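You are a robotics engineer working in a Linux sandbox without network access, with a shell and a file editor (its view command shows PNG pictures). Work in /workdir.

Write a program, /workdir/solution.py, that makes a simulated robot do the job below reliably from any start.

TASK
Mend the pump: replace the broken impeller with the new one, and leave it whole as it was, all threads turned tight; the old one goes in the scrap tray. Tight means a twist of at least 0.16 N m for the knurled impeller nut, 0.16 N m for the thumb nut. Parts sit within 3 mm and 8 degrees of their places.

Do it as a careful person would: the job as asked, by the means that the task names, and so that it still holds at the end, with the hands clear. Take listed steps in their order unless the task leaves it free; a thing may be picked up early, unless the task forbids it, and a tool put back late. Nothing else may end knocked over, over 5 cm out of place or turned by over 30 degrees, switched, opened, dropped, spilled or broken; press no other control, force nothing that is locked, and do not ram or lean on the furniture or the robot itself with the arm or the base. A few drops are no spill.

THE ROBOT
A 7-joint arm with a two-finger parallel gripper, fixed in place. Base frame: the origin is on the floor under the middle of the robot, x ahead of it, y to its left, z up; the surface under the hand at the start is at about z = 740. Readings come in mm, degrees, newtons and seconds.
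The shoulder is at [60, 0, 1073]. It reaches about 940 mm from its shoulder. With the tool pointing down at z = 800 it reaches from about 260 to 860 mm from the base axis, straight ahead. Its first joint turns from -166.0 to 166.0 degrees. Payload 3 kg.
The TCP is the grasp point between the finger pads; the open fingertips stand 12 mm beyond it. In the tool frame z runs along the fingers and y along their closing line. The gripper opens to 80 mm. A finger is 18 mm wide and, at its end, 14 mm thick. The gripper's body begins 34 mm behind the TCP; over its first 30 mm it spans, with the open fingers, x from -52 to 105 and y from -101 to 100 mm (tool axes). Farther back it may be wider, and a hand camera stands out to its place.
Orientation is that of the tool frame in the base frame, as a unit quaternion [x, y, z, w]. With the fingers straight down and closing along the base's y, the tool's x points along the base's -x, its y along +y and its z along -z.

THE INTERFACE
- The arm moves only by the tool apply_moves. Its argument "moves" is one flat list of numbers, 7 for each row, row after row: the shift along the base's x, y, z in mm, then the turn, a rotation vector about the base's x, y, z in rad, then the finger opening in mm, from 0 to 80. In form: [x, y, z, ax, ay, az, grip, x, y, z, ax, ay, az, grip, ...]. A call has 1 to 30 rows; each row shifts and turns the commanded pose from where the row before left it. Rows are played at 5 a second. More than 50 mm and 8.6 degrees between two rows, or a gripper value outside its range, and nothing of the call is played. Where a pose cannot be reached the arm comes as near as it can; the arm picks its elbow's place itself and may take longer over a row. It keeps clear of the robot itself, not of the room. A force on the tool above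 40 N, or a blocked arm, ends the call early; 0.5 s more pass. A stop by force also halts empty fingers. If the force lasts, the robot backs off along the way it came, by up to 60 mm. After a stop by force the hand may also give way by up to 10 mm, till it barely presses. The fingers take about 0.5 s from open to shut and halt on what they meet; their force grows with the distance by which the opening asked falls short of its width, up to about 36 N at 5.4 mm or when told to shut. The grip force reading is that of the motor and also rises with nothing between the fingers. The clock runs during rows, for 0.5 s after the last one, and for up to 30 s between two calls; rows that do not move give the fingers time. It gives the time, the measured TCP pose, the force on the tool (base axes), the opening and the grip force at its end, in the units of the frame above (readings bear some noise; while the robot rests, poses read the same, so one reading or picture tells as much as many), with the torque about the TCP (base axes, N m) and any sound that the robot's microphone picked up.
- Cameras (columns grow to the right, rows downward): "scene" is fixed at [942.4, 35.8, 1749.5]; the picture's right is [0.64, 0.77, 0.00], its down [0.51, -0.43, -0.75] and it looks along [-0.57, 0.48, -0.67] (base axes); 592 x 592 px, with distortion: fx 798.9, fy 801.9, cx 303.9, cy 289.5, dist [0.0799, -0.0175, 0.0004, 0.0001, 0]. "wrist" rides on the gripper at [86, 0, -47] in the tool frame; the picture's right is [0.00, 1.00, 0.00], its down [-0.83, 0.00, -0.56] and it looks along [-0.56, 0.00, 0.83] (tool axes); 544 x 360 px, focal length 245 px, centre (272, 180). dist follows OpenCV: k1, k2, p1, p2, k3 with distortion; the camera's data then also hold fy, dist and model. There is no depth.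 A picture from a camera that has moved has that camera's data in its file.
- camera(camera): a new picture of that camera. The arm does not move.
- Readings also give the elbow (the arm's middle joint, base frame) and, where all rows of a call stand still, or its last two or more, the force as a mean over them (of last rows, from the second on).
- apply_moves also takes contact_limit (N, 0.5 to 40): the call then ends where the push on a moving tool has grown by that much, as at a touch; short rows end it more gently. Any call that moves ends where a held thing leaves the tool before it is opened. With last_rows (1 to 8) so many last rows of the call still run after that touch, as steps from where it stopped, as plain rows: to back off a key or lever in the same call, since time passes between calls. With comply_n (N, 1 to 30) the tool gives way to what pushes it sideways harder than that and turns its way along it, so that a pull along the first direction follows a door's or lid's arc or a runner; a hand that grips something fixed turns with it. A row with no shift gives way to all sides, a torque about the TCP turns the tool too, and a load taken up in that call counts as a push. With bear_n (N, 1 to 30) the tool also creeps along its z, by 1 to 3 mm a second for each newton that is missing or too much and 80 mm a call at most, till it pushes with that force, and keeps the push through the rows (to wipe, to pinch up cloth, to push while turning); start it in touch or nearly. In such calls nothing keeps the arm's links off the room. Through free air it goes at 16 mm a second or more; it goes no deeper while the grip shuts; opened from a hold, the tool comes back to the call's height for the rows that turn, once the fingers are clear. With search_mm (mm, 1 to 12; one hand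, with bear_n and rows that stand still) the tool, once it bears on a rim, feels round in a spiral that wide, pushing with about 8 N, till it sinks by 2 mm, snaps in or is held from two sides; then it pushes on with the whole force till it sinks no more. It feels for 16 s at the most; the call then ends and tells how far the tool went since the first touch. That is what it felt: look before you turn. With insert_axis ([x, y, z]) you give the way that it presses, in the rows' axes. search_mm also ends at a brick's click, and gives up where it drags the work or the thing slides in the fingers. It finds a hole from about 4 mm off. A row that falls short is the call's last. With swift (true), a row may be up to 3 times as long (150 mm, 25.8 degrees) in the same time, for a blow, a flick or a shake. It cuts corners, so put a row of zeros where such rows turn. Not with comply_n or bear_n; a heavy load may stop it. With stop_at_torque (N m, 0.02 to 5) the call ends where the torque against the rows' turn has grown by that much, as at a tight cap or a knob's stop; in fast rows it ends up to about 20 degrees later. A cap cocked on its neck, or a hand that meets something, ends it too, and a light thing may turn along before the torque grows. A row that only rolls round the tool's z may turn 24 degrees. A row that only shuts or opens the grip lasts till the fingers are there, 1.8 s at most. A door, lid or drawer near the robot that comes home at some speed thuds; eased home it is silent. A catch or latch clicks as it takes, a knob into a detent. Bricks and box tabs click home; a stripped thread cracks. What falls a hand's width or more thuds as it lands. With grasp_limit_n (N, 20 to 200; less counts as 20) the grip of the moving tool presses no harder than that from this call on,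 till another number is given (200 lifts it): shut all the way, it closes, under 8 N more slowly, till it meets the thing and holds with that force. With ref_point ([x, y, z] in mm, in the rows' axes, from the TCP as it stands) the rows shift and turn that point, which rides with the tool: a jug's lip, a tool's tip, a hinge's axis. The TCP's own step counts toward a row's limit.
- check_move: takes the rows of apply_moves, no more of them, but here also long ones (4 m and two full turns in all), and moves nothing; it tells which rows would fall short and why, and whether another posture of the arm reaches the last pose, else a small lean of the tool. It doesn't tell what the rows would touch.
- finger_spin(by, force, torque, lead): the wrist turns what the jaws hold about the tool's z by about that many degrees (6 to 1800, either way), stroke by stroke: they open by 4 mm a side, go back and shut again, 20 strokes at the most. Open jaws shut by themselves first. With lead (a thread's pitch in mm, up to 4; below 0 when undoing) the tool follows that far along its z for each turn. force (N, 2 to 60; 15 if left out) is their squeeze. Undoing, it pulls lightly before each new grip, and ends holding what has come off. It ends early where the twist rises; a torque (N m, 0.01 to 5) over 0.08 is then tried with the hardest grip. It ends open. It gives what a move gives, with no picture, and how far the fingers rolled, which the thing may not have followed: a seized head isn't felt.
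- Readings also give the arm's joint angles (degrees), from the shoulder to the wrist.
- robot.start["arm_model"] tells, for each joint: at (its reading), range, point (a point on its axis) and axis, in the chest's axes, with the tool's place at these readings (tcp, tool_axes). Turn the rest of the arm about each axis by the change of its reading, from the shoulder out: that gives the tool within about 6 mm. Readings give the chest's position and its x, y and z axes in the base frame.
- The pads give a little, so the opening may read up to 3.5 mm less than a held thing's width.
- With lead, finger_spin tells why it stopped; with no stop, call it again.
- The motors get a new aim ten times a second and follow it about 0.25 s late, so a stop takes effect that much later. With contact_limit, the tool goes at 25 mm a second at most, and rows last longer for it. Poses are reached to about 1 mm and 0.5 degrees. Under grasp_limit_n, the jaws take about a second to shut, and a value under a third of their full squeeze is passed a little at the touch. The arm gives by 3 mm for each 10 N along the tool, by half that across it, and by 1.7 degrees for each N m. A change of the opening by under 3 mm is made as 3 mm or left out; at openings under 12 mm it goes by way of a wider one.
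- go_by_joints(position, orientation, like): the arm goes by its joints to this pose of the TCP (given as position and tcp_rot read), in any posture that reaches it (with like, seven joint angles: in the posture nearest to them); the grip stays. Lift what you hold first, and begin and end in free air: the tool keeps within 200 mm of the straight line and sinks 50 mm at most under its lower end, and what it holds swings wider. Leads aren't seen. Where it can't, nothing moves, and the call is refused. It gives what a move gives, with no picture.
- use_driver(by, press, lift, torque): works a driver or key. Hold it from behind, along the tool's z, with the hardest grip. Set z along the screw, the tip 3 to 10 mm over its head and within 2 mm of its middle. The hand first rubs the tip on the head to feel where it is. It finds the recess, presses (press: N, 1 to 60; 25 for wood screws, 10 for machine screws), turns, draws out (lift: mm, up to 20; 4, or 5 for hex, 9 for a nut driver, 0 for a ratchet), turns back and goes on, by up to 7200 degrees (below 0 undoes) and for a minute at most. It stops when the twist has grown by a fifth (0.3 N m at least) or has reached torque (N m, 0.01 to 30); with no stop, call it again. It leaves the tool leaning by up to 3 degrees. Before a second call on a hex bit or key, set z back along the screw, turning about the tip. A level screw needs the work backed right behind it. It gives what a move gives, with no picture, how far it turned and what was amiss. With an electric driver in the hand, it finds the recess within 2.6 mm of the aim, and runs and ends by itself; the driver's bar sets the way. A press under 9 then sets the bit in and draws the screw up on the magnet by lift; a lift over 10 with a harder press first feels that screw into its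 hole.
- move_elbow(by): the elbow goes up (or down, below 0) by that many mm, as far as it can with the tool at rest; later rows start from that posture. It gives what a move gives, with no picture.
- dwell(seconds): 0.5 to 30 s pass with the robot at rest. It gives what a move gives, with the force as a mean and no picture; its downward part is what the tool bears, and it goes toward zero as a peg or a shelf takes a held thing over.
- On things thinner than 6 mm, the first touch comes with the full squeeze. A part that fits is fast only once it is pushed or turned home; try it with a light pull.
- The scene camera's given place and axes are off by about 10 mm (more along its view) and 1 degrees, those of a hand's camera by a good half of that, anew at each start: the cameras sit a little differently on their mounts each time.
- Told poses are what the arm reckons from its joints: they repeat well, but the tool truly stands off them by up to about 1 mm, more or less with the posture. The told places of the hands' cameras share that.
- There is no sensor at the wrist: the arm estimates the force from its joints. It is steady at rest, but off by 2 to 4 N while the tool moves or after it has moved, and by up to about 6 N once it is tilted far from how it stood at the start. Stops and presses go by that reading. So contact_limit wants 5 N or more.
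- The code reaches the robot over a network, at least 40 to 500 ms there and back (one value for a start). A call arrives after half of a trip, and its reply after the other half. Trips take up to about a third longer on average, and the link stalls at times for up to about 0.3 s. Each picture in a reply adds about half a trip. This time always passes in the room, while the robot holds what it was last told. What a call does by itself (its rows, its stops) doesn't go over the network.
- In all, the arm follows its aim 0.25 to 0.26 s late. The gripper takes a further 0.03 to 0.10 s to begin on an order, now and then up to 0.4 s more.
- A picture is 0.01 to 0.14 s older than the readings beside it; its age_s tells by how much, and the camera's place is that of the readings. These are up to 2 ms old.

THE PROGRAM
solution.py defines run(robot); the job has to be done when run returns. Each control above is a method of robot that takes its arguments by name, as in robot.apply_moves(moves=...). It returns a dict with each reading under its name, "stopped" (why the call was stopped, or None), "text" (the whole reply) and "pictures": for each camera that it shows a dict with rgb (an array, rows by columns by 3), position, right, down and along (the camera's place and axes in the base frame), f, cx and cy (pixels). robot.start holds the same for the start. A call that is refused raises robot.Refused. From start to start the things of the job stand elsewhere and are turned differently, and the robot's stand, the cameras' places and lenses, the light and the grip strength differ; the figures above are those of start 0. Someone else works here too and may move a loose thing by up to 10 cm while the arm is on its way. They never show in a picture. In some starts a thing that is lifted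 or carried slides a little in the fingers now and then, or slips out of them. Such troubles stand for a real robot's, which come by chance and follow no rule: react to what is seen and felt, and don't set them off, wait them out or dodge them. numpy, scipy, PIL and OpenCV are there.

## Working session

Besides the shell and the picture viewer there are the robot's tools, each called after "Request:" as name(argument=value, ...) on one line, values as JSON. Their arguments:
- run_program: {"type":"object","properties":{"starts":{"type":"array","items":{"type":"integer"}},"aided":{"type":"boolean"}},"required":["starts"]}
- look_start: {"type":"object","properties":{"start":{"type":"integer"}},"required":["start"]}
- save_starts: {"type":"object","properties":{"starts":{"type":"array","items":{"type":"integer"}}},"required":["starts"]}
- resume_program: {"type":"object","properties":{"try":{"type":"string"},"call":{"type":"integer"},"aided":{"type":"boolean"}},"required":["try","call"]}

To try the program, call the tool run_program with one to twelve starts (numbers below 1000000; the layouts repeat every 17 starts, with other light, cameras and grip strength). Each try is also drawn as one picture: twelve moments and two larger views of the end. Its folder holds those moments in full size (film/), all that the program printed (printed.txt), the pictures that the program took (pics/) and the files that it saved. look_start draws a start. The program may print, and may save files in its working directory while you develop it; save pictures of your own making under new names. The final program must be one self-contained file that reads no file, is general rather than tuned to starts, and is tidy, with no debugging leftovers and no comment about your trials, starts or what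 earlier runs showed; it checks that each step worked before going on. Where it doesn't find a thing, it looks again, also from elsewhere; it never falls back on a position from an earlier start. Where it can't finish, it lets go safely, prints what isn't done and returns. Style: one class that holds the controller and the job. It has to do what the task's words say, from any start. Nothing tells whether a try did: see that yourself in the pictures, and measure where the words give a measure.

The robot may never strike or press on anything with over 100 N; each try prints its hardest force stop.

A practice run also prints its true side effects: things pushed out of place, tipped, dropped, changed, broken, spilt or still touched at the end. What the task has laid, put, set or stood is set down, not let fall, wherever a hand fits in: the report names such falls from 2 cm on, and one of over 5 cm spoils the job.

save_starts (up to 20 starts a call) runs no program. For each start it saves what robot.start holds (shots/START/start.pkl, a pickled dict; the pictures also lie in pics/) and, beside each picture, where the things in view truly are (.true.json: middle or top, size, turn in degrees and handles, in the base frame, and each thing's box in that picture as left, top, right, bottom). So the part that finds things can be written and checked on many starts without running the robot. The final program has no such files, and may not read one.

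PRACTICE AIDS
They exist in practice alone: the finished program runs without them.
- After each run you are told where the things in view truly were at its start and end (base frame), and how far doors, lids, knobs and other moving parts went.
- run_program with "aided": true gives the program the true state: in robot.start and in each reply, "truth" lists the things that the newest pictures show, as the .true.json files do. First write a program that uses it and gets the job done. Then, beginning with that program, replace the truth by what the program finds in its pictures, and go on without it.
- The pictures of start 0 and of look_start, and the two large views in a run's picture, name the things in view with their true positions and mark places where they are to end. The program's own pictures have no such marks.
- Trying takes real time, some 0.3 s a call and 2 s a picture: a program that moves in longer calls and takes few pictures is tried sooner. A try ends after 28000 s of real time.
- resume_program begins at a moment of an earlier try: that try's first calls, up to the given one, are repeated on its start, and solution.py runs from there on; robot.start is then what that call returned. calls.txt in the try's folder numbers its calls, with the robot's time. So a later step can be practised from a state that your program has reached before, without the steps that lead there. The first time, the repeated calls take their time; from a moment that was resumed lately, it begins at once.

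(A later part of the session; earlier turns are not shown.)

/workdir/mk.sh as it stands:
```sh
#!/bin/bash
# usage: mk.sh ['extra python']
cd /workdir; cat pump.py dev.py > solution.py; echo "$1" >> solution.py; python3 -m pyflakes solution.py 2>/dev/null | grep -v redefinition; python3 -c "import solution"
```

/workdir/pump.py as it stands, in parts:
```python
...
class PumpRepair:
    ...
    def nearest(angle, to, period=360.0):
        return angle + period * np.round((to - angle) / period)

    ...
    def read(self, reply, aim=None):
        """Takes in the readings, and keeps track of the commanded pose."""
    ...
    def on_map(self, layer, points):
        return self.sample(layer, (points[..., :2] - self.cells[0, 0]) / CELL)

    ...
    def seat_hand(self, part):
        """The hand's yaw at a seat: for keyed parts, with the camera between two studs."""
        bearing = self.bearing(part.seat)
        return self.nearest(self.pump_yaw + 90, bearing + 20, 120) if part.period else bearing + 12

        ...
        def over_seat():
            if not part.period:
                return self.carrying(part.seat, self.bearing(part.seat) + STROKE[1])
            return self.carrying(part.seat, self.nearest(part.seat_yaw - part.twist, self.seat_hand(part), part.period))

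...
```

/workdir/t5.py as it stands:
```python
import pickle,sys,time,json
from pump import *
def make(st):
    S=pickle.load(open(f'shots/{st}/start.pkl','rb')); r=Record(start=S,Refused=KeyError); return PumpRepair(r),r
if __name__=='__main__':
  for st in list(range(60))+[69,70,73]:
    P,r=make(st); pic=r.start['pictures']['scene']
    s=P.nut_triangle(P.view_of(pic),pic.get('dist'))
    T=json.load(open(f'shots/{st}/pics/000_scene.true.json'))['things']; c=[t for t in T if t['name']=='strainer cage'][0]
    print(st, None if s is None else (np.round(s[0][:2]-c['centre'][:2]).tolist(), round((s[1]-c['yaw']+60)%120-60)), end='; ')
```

View /workdir/v/a.png

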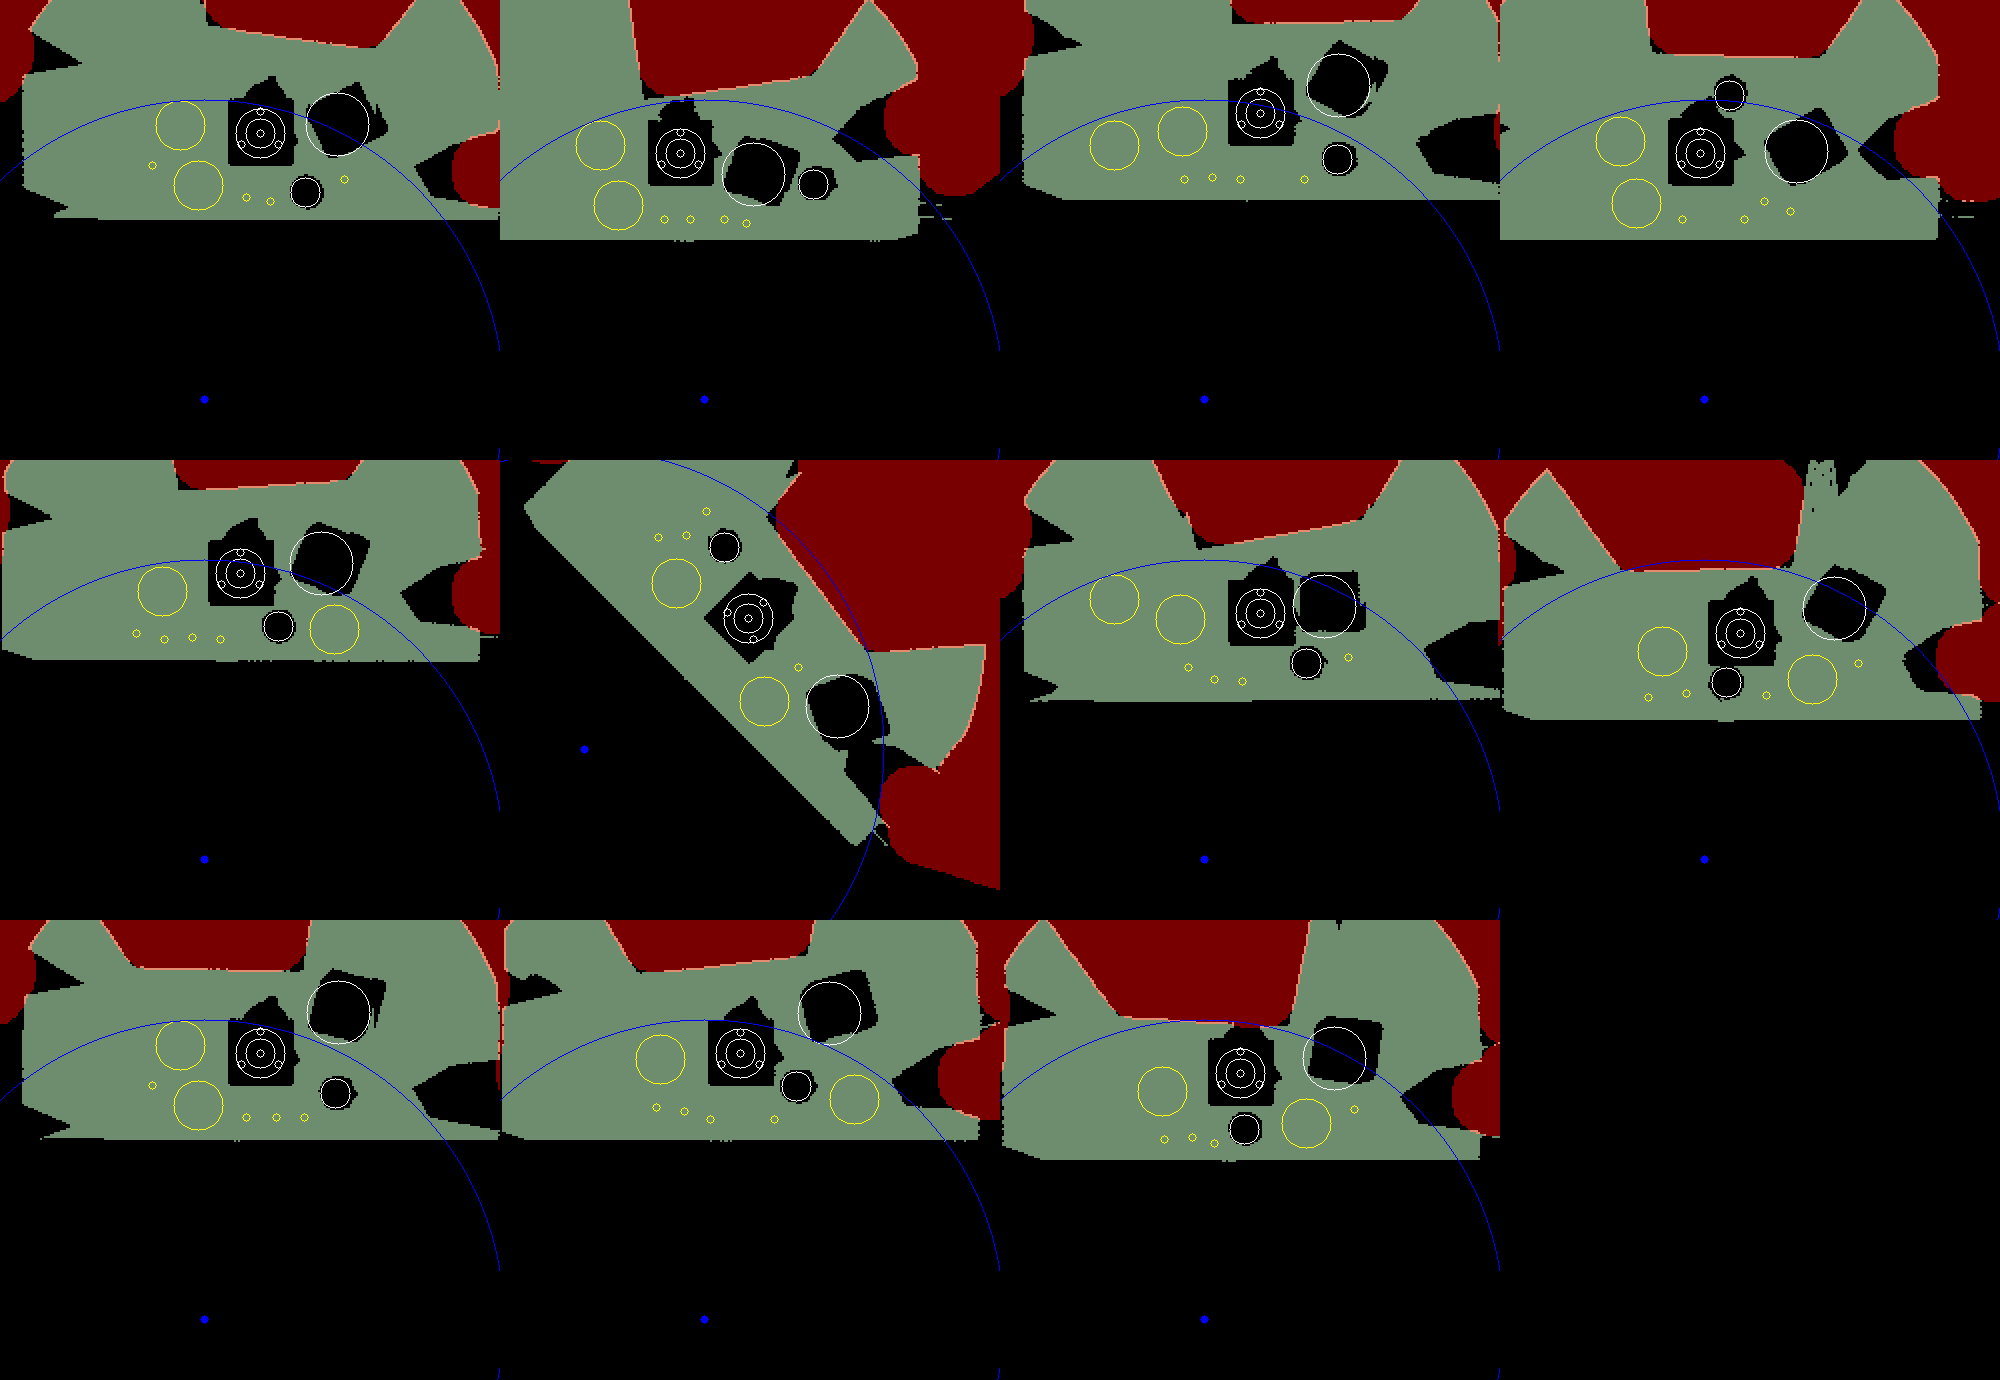

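```bash
cd /workdir && cat > ed.py <<'EOF'
class F:
    def __init__(s,f='pump.py'): s.f=f; s.s=open(f).read()
    def rep(s,a,b):
        assert s.s.count(a)==1,(s.s.count(a),a)
        s.s=s.s.replace(a,b); open(s.f,'w').write(s.s); return s
    def cut(s,a,b,new):
        i=s.s.index(a); j=s.s.index(b,i+1); s.s=s.s[:i]+new+s.s[j:]; open(s.f,'w').write(s.s); return s
EOF
python3 - <<'EOF'
from ed import F
f=F()
f.rep("        return min(*gaps, points[:len(body), 2].min() - self.table, self.on_map(self.wall, points).min() + 15)",
"        heights = points[:, 2] - self.table\n        return min(*gaps, heights[:len(body)].min(), (self.on_map(self.wall, points) + 0.45 * heights).min())")
f.rep("""            if abs(part.pitch) > 5 or part.slide > 7:
                return False
""","""            askew = over_seat()[3] - self.nearest(self.seat_hand(part), over_seat()[3], 60)
            if abs(part.pitch) > 5 or part.slide > 7 or (part is self.new and abs(askew) > 10):
                return False
""")
EOF
python3 t6.py | grep grip; ./mk.sh "STOP_AFTER=2"
```

```text
    grip 0 49 30 499
    grip 0 17 26 526
    grip 0 57 31 606
    grip 0 180 0 683
    grip 0 36 30 532
    grip 0 -108 51 537
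    grip 0 30 14 475
    grip -8 -15 18 349
    grip 0 18 40 573
    grip 0 75 30 547
    grip 0 40 12 411
```

Request:
run_program(starts=[0,5,9], aided=true)

```text
start 0: the program ran to its end; ended at 140 s after 75 calls; force stops 0; side effects: none; picture: runs/029_start0/film.png
truly, at the start (base frame, mm): new impeller middle [315.0, 517.0, 753.0], turned 45.0 degrees; suction plate middle [200.0, 665.0, 815.0], turned 0.0 degrees; strainer cage middle [200.0, 665.0, 831.0], turned 0.0 degrees; thumb nut middle [200.0, 719.0, 845.0], turned 0.0 degrees; thumb nut middle [153.0, 638.0, 845.0], turned 0.0 degrees; thumb nut middle [247.0, 638.0, 845.0], turned 0.0 degrees; scrap top [395.0, 687.0, 744.0], turned -63.0 degrees
truly, at the end (base frame, mm): new impeller middle [315.0, 517.0, 753.0], turned 45.0 degrees; suction plate middle [200.0, 665.0, 815.0], turned 0.0 degrees; strainer cage middle [200.0, 665.0, 831.0], turned 0.0 degrees; thumb nut middle [411.0, 550.0, 747.0], turned 32.0 degrees; thumb nut middle [153.0, 638.0, 845.0], turned 0.0 degrees; thumb nut middle [247.0, 638.0, 845.0], turned 0.0 degrees; scrap top [395.0, 687.0, 744.0], turned -63.0 degrees; scrap tray middle [395.0, 687.0, 755.0], turned -63.0 degrees
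The pump is mended, and the broken impeller lies in the scrap tray.
t 140.4 pics 15 calls 75

start 5: the program ran to its end; ended at 175 s after 80 calls; force stops 0; side effects: none; picture: runs/029_start5/film.png
truly, at the start (base frame, mm): new impeller middle [264.0, 509.0, 753.0], turned 27.0 degrees; suction plate middle [100.0, 615.0, 815.0], turned 0.0 degrees; strainer cage middle [100.0, 615.0, 831.0], turned 0.0 degrees; thumb nut middle [100.0, 669.0, 845.0], turned 0.0 degrees; thumb nut middle [53.0, 588.0, 845.0], turned 0.0 degrees; thumb nut middle [147.0, 588.0, 845.0], turned 0.0 degrees; scrap top [295.0, 667.0, 744.0], turned 25.0 degrees
truly, at the end (base frame, mm): new impeller middle [264.0, 509.0, 753.0], turned 27.0 degrees; suction plate middle [100.0, 615.0, 815.0], turned 0.0 degrees; strainer cage middle [100.0, 615.0, 831.0], turned 0.0 degrees; thumb nut middle [-14.0, 466.0, 747.0], turned 61.0 degrees; thumb nut middle [53.0, 588.0, 845.0], turned 0.0 degrees; thumb nut middle [147.0, 588.0, 845.0], turned 0.0 degrees; scrap top [295.0, 667.0, 744.0], turned 25.0 degrees
160.1 heard: thud | stopped in row 10: the held thing left the tool; the commanded pose is now the measure
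160 TROUBLE the thumb nut 1 slipped out of the fingers
The pump is mended, and the broken impeller lies in the scrap tray.
t 174.9 pics 15 calls 80

start 9: the program ran to its end; ended at 130 s after 74 calls; force stops 0; side effects: none; picture: runs/029_start9/film.png
truly, at the start (base frame, mm): new impeller middle [411.0, 507.0, 753.0], turned 38.0 degrees; suction plate middle [470.0, 329.0, 815.0], turned -45.0 degrees; strainer cage middle [470.0, 329.0, 831.0], turned -45.0 degrees; thumb nut middle [508.0, 367.0, 845.0], turned -45.0 degrees; thumb nut middle [418.0, 343.0, 845.0], turned -45.0 degrees; thumb nut middle [484.0, 277.0, 845.0], turned -45.0 degrees; scrap top [695.0, 106.0, 744.0], turned 20.0 degrees
truly, at the end (base frame, mm): new impeller middle [411.0, 507.0, 753.0], turned 38.0 degrees; suction plate middle [470.0, 329.0, 815.0], turned -45.0 degrees; strainer cage middle [470.0, 329.0, 831.0], turned -45.0 degrees; thumb nut middle [315.0, 545.0, 747.0], turned 50.0 degrees; thumb nut middle [418.0, 343.0, 845.0], turned -45.0 degrees; thumb nut middle [484.0, 277.0, 845.0], turned -45.0 degrees; scrap top [695.0, 106.0, 744.0], turned 20.0 degrees
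The pump is mended, and the broken impeller lies in the scrap tray.
t 130.4 pics 15 calls 74
```

```bash
cd /workdir; cut -c1-230 runs/029_start5/log.txt
```

```text
#3 3.40 go_by_joints  -> (-355.40 139.40 1067.90) F (-2.20 -0.10 -1.30) Tz 0.08 w 80.00 gf 0.00 j3 60.60 
#4 5.60 go_by_joints  -> (-534.80 83.50 1408.30) F (-1.10 0.60 0.20) Tz -0.09 w 80.00 gf 0.00 j3 60.60 
#5 7.90 go_by_joints  -> (-450.10 -72.30 1780.70) F (3.30 -0.10 -3.10) Tz 0.02 w 80.00 gf 0.10 j3 60.30 
#6 10.30 go_by_joints  -> (-105.30 -228.90 1972.10) F (0.80 2.80 -4.20) Tz 0.06 w 80.00 gf 0.00 j3 56.70 
#7 12.30 go_by_joints  -> (-62.60 -133.60 1997.50) F (5.40 3.30 -5.30) Tz 0.16 w 80.00 gf 0.00 j3 32.20 
#8 14.30 go_by_joints  -> (10.90 -114.90 2006.90) F (2.30 2.50 -3.50) Tz 0.04 w 80.00 gf 0.10 j3 5.10 
#9 16.80 go_by_joints  -> (119.30 509.20 1736.10) F (1.80 1.30 -1.50) Tz 0.20 w 80.00 gf 0.00 j3 5.50 
#10 19.10 go_by_joints  -> (92.10 558.90 1128.00) F (-1.10 -0.30 1.30) Tz 0.04 w 80.00 gf 0.10 j3 11.70 
#11 20.40 2r [2.4, 41.6, -58.0] a0 g80  -> (93.70 600.00 1071.40) F (-1.90 -1.40 -0.80) Tz 0.12 w 80.00 gf 0.00 j3 12.40 
#12 LOOK 1 [93.7, 600.0, 1071.4, 86.6, 0.0, -0.0]
#13 24.50 12r [9.4, 15.0, -40.4] a-91 g80  -> (104.10 615.10 1029.40) F (-1.50 0.90 0.80) Tz 0.04 w 80.00 gf 0.00 j3 6.70 
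#14 LOOK 2 [104.1, 615.1, 1029.4, -4.1, -0.2, -0.2]
#15 28.60 12r [-0.1, 0.1, 0.2] a90 g80  -> (104.30 614.90 1029.50) F (-0.40 -1.30 0.80) Tz 0.01 w 80.00 gf 0.00 j3 13.50 
#16 LOOK 3 [104.3, 614.9, 1029.5, 86.2, -0.2, 0.0]
#17 32.70 12r [-0.2, 0.1, 0.2] a90 g80  -> (104.50 614.70 1029.40) F (-2.10 -2.90 -0.40) Tz 0.14 w 80.00 gf 0.10 j3 24.40 
#18 LOOK 4 [104.5, 614.7, 1029.4, 176.2, -0.1, -0.3]
#19 36.90 12r [-0.3, 0.2, 0.2] a90 g80  -> (104.20 614.30 1029.90) F (-2.50 -1.20 -0.60) Tz 0.00 w 80.00 gf 0.00 j3 33.60 
#20 LOOK 5 [104.2, 614.3, 1029.9, 266.0, -0.2, -0.2]
calib [2.6, -4.0, -3.3, 0.1, -0.5, -0.1] [99.8, 614.9, 732.3] -119.96 truth [100.0, 615.0, 809.5] yaw 0.0 tilt 0 err [-0.2, -0.1, -7.2]
#21 39.60 5r [-4.0, -0.2, -122.7] a-36 g80  -> (99.80 614.20 906.70) F (-1.60 -1.90 0.90) Tz 0.14 w 80.00 gf 0.20 j3 23.80 
#22 LOOK 6 [99.8, 614.2, 906.7, 230.2, -0.0, 0.1]
#23 43.60 12r [-0.0, 0.2, 0.2] a-96 g80  -> (100.20 614.40 906.60) F (-1.90 -2.10 -1.30) Tz 0.19 w 80.00 gf 0.10 j3 8.40 
#24 LOOK 7 [100.2, 614.4, 906.6, 133.8, 0.1, -0.0]
#25 46.20 5r [-0.1, 0.1, 15.2] a-27 g80  -> (100.40 614.50 921.70) F (-2.70 -1.70 -1.90) Tz -0.18 w 80.00 gf 0.00 j3 11.40 
#26 LOOK 8 [100.4, 614.5, 921.7, 106.4, -5.8, 19.5]
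#27 49.10 6r [-0.2, 0.1, 0.2] a-0 g80  -> (100.60 614.80 921.80) F (-2.70 -1.90 -1.50) Tz 0.16 w 80.00 gf 0.00 j3 -2.70 
#28 LOOK 9 [100.6, 614.8, 921.8, 106.5, 6.0, -19.3]
#29 52.50 9r [-0.2, 0.0, -14.8] a-67 g80  -> (99.60 614.30 907.30) F (0.10 0.50 0.10) Tz 0.11 w 80.00 gf 0.10 j3 -4.20 
#30 LOOK 10 [99.6, 614.3, 907.3, 38.3, 0.2, 0.2]
calib [4.0, 0.4, -10.9, 0.3, 0.1, -0.2] [99.7, 615.0, 740.3] -120.12 truth [100.0, 615.0, 809.5] yaw 0.0 tilt 0 err [-0.3, -0.0, 0.8]
calib [4.0, 0.4, -10.9, 0.3, 0.1, -0.2] [99.7, 615.0, 740.3] -120.12 truth [100.0, 615.0, 809.5] yaw 0.0 tilt 0 err [-0.3, 0.0, 0.8]
search new impeller view2 R 480 ([262.6, 509.1, 740.3] 24.74 0.88) truth [264.0, 509.0, 739.5] yaw 27.0 tilt 0 err [-1.4, 0.1, 0.8] t 0.28
search scrap tray view2 R 480 ([293.6, 667.3, 740.3] 24.87 0.75) truth [295.0, 667.0, 740.0] yaw 25.0 tilt 0 err [-1.4, 0.3, 0.3] t 0.47
STEP 1 call 30 time 52.50 None ((thumb nut 1 [-20.0, 455.0, 740.3]) (thumb nut 2 [-85.0, 485.0, 740.3]) (thumb nut 3 [180.0, 450.0, 740.3]) (strainer cage [-100.0, 605.0, 740.3]) (suction plate [415.0, 520.0, 740.3]) (impeller nut
>take_off thumb nut 1
  >check_spot thumb nut 1
    #31 57.60 8r [-121.5, -149.8, 33.0] a62 g80  -> (-21.30 464.80 939.70) F (-1.30 -1.60 -0.20) Tz 0.05 w 80.00 gf 0.10 j3 8.60 
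    #32 LOOK 11 [-21.3, 464.8, 939.7, 100.1, 0.0, -0.0]
  #33 61.20 6r [121.4, 204.2, -13.3] a-1 g36  -> (99.00 669.00 928.10) F (-2.60 -2.40 -3.10) Tz 0.15 w 35.80 gf 0.10 j3 0.90 
  #34 LOOK 12 [99.0, 669.0, 928.1, 98.5, 0.0, -0.3]
  seat thumb nut 1 True ([99.5, 669.1, 838.3] -0.12 0.96) d [-0.3, 0.1, -0.0] dyaw 0.00 truth [100.0, 669.0, 838.0] yaw 0.0 tilt 0 err [-0.5, 0.1, 0.3]
  >unscrew thumb nut 1
    >reach_down thumb nut 1 [99.5, 669.1, 851.8, 2.6, 0.0, 0.0]
      #35 65.90 12r [-0.3, 0.1, 0.0] a-96 g36  -> (99.80 668.10 927.10) F (-2.60 -0.90 -0.80) Tz 0.05 w 35.80 gf 0.00 j3 -14.70 
      #36 67.30 2r [-0.1, 0.3, -56.6] a0 g36  -> (100.10 669.00 870.40) F (-1.70 -2.30 -1.30) Tz 0.14 w 35.80 gf 0.10 j3 -14.90 
      #37 69.00 4r [0.0, 0.0, -17.5] a0 g36 {'contact_limit': 8} -> (99.70 668.90 852.70) F (-1.10 -2.40 0.50) Tz 0.24 w 35.80 gf 0.00 j3 -14.30 
      >settle [99.5, 669.1, 851.8, 2.6, 0.0, 0.0]
        #38 70.20 1r [-0.2, 0.1, -1.0] a0 g36  -> (99.80 668.80 851.90) F (-1.00 -2.30 0.30) Tz 0.17 w 35.80 gf 0.00 j3 -14.30 
    #39 74.00 9r [-0.1, 0.1, 0.5] a192 g0  -> (99.50 668.80 852.40) F (-1.30 -0.50 0.90) Tz -0.01 w 24.00 gf 35.50 j3 21.00 
    #40 77.10 11r [0.0, 0.1, -0.0] a-192 g36  -> (99.40 669.40 853.60) F (-2.40 -1.80 -0.10) Tz 0.02 w 36.00 gf 0.10 j3 -14.10 
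    #41 80.00 9r [0.0, -0.1, 0.2] a192 g0  -> (99.60 668.90 854.10) F (-2.00 -2.20 1.10) Tz 0.01 w 24.00 gf 36.00 j3 21.80 
    #42 84.10 11r [-0.0, 0.0, -0.4] a-192 g36  -> (99.50 669.40 853.00) F (-3.10 -2.30 0.70) Tz 0.11 w 36.00 gf 0.00 j3 -13.80 
    #43 87.20 9r [0.0, -0.1, 0.5] a192 g0  -> (99.90 669.10 853.80) F (-2.90 -0.80 -1.10) Tz -0.07 w 24.00 gf 35.80 j3 21.40 
    #44 90.70 11r [-0.1, -0.0, -0.1] a-192 g36  -> (99.40 668.50 853.00) F (-1.40 -2.00 -1.40) Tz 0.16 w 36.00 gf 0.10 j3 -14.40 
    #45 93.60 9r [0.0, 0.2, 0.7] a192 g0  -> (99.50 669.10 854.40) F (0.40 -1.20 -0.90) Tz -0.07 w 23.80 gf 36.30 j3 21.10 
    #46 97.10 11r [0.0, -0.0, -0.1] a-192 g36  -> (99.50 669.30 854.00) F (-3.00 0.90 -0.40) Tz 0.14 w 35.80 gf 0.00 j3 -14.10 
    #47 100.20 9r [0.0, -0.1, 0.5] a192 g0  -> (99.40 669.10 855.00) F (-0.40 0.90 -0.50) Tz -0.05 w 24.00 gf 35.90 j3 21.60 
    #48 103.50 11r [0.0, -0.0, -0.2] a-192 g36  -> (100.00 669.30 855.10) F (-2.00 -2.10 0.70) Tz 0.14 w 36.00 gf 0.10 j3 -13.90 
    #49 106.40 9r [-0.1, -0.1, 0.3] a192 g0  -> (99.50 668.90 855.70) F (-0.70 -0.70 0.90) Tz 0.08 w 24.00 gf 36.40 j3 21.30 
    #50 109.90 11r [0.0, 0.0, -0.2] a-192 g36  -> (99.60 669.00 855.10) F (-1.90 0.70 -2.00) Tz -0.10 w 36.00 gf 0.10 j3 -14.30 
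    #51 113.10 10r [-0.0, 0.0, 5.0] a192 g0  -> (99.30 668.80 855.80) F (-1.10 3.20 -10.50) Tz 0.03 w 24.00 gf 36.40 j3 21.50 
    #52 114.20 1r [0.0, 0.0, -4.5] a0 g0  -> (99.30 668.80 855.80) F (-0.90 -1.20 -0.50) Tz 0.03 w 24.00 gf 36.20 j3 21.40 
    #53 117.50 11r [0.1, 0.1, -0.1] a-192 g36  -> (100.40 668.70 855.50) F (-2.30 1.40 -1.10) Tz 0.22 w 36.00 gf 0.00 j3 -13.90 
    #54 120.60 10r [-0.3, 0.1, 5.0] a192 g0  -> (99.20 668.70 857.00) F (-5.60 -3.40 -8.40) Tz 0.00 w 23.50 gf 36.50 j3 21.50 
    #55 121.70 1r [0.0, 0.0, -4.5] a0 g0  -> (99.20 668.70 857.00) F (-5.70 -7.00 0.20) Tz -0.03 w 23.50 gf 35.80 j3 21.50 
    #56 125.90 11r [0.0, 0.0, 0.0] a-192 g36  -> (99.40 669.20 856.30) F (-0.60 -0.70 -1.20) Tz 0.01 w 35.50 gf 0.00 j3 -14.00 
    #57 129.20 10r [0.0, -0.0, 5.0] a192 g0  -> (99.60 669.10 857.00) F (-0.50 3.40 -8.30) Tz 0.10 w 24.00 gf 35.70 j3 21.90 
    #58 131.00 1r [0.0, 0.0, -4.5] a0 g0  -> (99.60 669.10 857.00) F (-1.00 -0.80 0.40) Tz 0.11 w 24.00 gf 36.00 j3 21.80 
    #59 134.40 11r [-0.0, -0.0, -0.1] a-192 g36  -> (99.90 669.30 858.50) F (-1.70 0.00 0.60) Tz -0.03 w 36.00 gf 0.10 j3 -13.90 
    #60 137.60 10r [-0.1, -0.1, 4.5] a192 g0  -> (99.30 668.90 859.20) F (-1.60 2.90 -8.20) Tz 0.15 w 24.00 gf 36.00 j3 22.30 
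    #61 138.70 1r [0.0, 0.0, -4.5] a0 g0  -> (99.30 668.90 859.10) F (-1.70 -1.50 1.00) Tz 0.18 w 24.00 gf 36.00 j3 22.30 
    #62 142.80 11r [0.1, 0.0, -0.6] a-192 g36  -> (99.40 669.30 856.70) F (-2.50 -1.20 0.30) Tz 0.01 w 36.00 gf 0.00 j3 -12.90 
    #63 145.90 10r [0.0, -0.1, 5.2] a192 g0  -> (99.70 669.00 857.40) F (-0.90 3.40 -12.10) Tz 0.03 w 23.80 gf 36.00 j3 22.20 
    #64 147.10 1r [0.0, 0.0, -4.5] a0 g0  -> (99.70 669.00 857.40) F (-0.80 -1.20 -2.50) Tz 0.05 w 23.80 gf 35.40 j3 22.20 
    #65 150.40 11r [-0.1, 0.0, 0.1] a-192 g36  -> (99.70 668.80 857.10) F (-1.10 -0.50 -1.70) Tz 0.19 w 35.80 gf 0.10 j3 -13.70 
    #66 153.60 10r [-0.1, 0.1, 5.2] a192 g0  -> (100.10 669.20 862.60) F (-1.30 -1.30 -1.20) Tz -0.08 w 24.00 gf 36.00 j3 21.70 
    #67 LOOK 13 [100.1, 669.2, 862.6, 194.8, 0.2, -0.3]
    grip thumb nut 1 state [-0.1, 0.0, 13.5, 0.0, -194.9] slide 0.00 first ([-0.6, 0.0, 13.4, 0.5, -194.9] 0.96) fits (([-0.6, 0.0, 13.4, 0.5, -194.9] 0.96))  truth [100.0, 669.0, 849.0] yaw 135.0 tilt 0 err [0.1, 0.2, 0.1]
    #68 155.80 3r [0.0, 0.0, 12.0] a0 g0  -> (99.80 668.70 874.80) F (-1.80 -1.30 -0.90) Tz -0.12 w 24.00 gf 36.20 j3 22.20 
  >park
    >set_down [-20.0, 455.0, 740.3]
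      #69 157.00 1r [0.0, 0.0, 10.1] a0 g0  -> (99.80 668.60 884.70) F (-0.70 -1.90 -0.90) Tz -0.02 w 24.00 gf 36.10 j3 22.60 
      #70 160.10 10r [-119.7, -213.9, 0.0] a-80 g0  -> (-19.80 455.20 884.70) F (-1.60 -1.90 -1.10) Tz -0.08 w 0.00 gf 27.70 j3 21.30 heard: thud | stopped in row 10: the held thing left the tool; the commanded pose is now the mea
TROUBLE RuntimeError('the thumb nut 1 slipped out of the fingers')
scene truth [["new impeller", [264.0, 509.0, 753.0], 0], ["suction plate", [100.0, 615.0, 815.0], 0], ["strainer cage", [100.0, 615.0, 831.0], 0], ["knurled impeller nut", [100.0, 615.0, 821.0], 0], ["thumb nut", [-14.0, 466.0, 74
#72 162.70 dwell {'seconds': 1.0} -> (-19.70 455.30 884.80) F (-1.70 -1.80 -0.60) Tz -0.09 w 0.00 gf 28.30 j3 21.30 
#73 164.10 1r [0.0, 0.0, 0.0] a0 g34  -> (-19.70 455.30 884.80) F (-1.70 -1.80 -0.80) Tz -0.08 w 34.00 gf 0.00 j3 21.30 
>take_off thumb nut 1
  #74 166.70 7r [119.2, 213.8, 42.0] a-16 g36  -> (99.70 668.50 926.60) F (-2.40 -2.40 -2.30) Tz 0.06 w 37.00 gf 0.10 j3 14.20 
  #75 LOOK 14 [99.7, 668.5, 926.6, 98.8, -0.2, -0.0]
  seat thumb nut 1 False ([99.5, 669.1, 852.3] -0.12 0.06) d [-0.0, 0.0, 14.0] dyaw 0.00 truth [53.0, 588.0, 838.0] yaw 0.0 tilt 0 err [46.5, 81.1, 14.3]
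  >locate thumb nut 1
    #76 169.70 7r [-119.3, -213.9, 13.5] a1 g36  -> (-19.30 454.40 939.60) F (-1.70 -0.60 -0.10) Tz 0.14 w 37.00 gf 0.10 j3 23.80 
    #77 LOOK 15 [-19.3, 454.4, 939.6, 99.7, 0.2, 0.0]
    search thumb nut 1 view15 R 150 ([-14.4, 465.7, 740.3] -0.12 0.90) truth [-14.0, 466.0, 740.0] yaw 61.0 tilt 0 err [-0.4, -0.3, 0.3] t 0.03
STEP 2 call 77 time 169.70 None 
#78 172.30 dwell {'seconds': 1.0} -> (-19.30 454.50 939.70) F (-1.30 -1.20 0.00) Tz 0.18 w 37.00 gf 0.00 j3 23.80 
#79 173.40 1r [0.0, 0.0, 0.0] a0 g47  -> (-19.30 454.50 939.70) F (-1.20 -0.90 0.00) Tz 0.18 w 47.00 gf 0.10 j3 23.80 
#80 174.90 3r [0.0, 0.0, 80.6] a0 g47  -> (-19.80 454.10 1020.70) F (-0.10 -0.40 -1.70) Tz 0.05 w 47.00 gf 0.00 j3 19.10 
STEP 3 call 80 time 174.90 None 
```

```bash
cd /workdir && ./mk.sh
```

```text
(no output)
```

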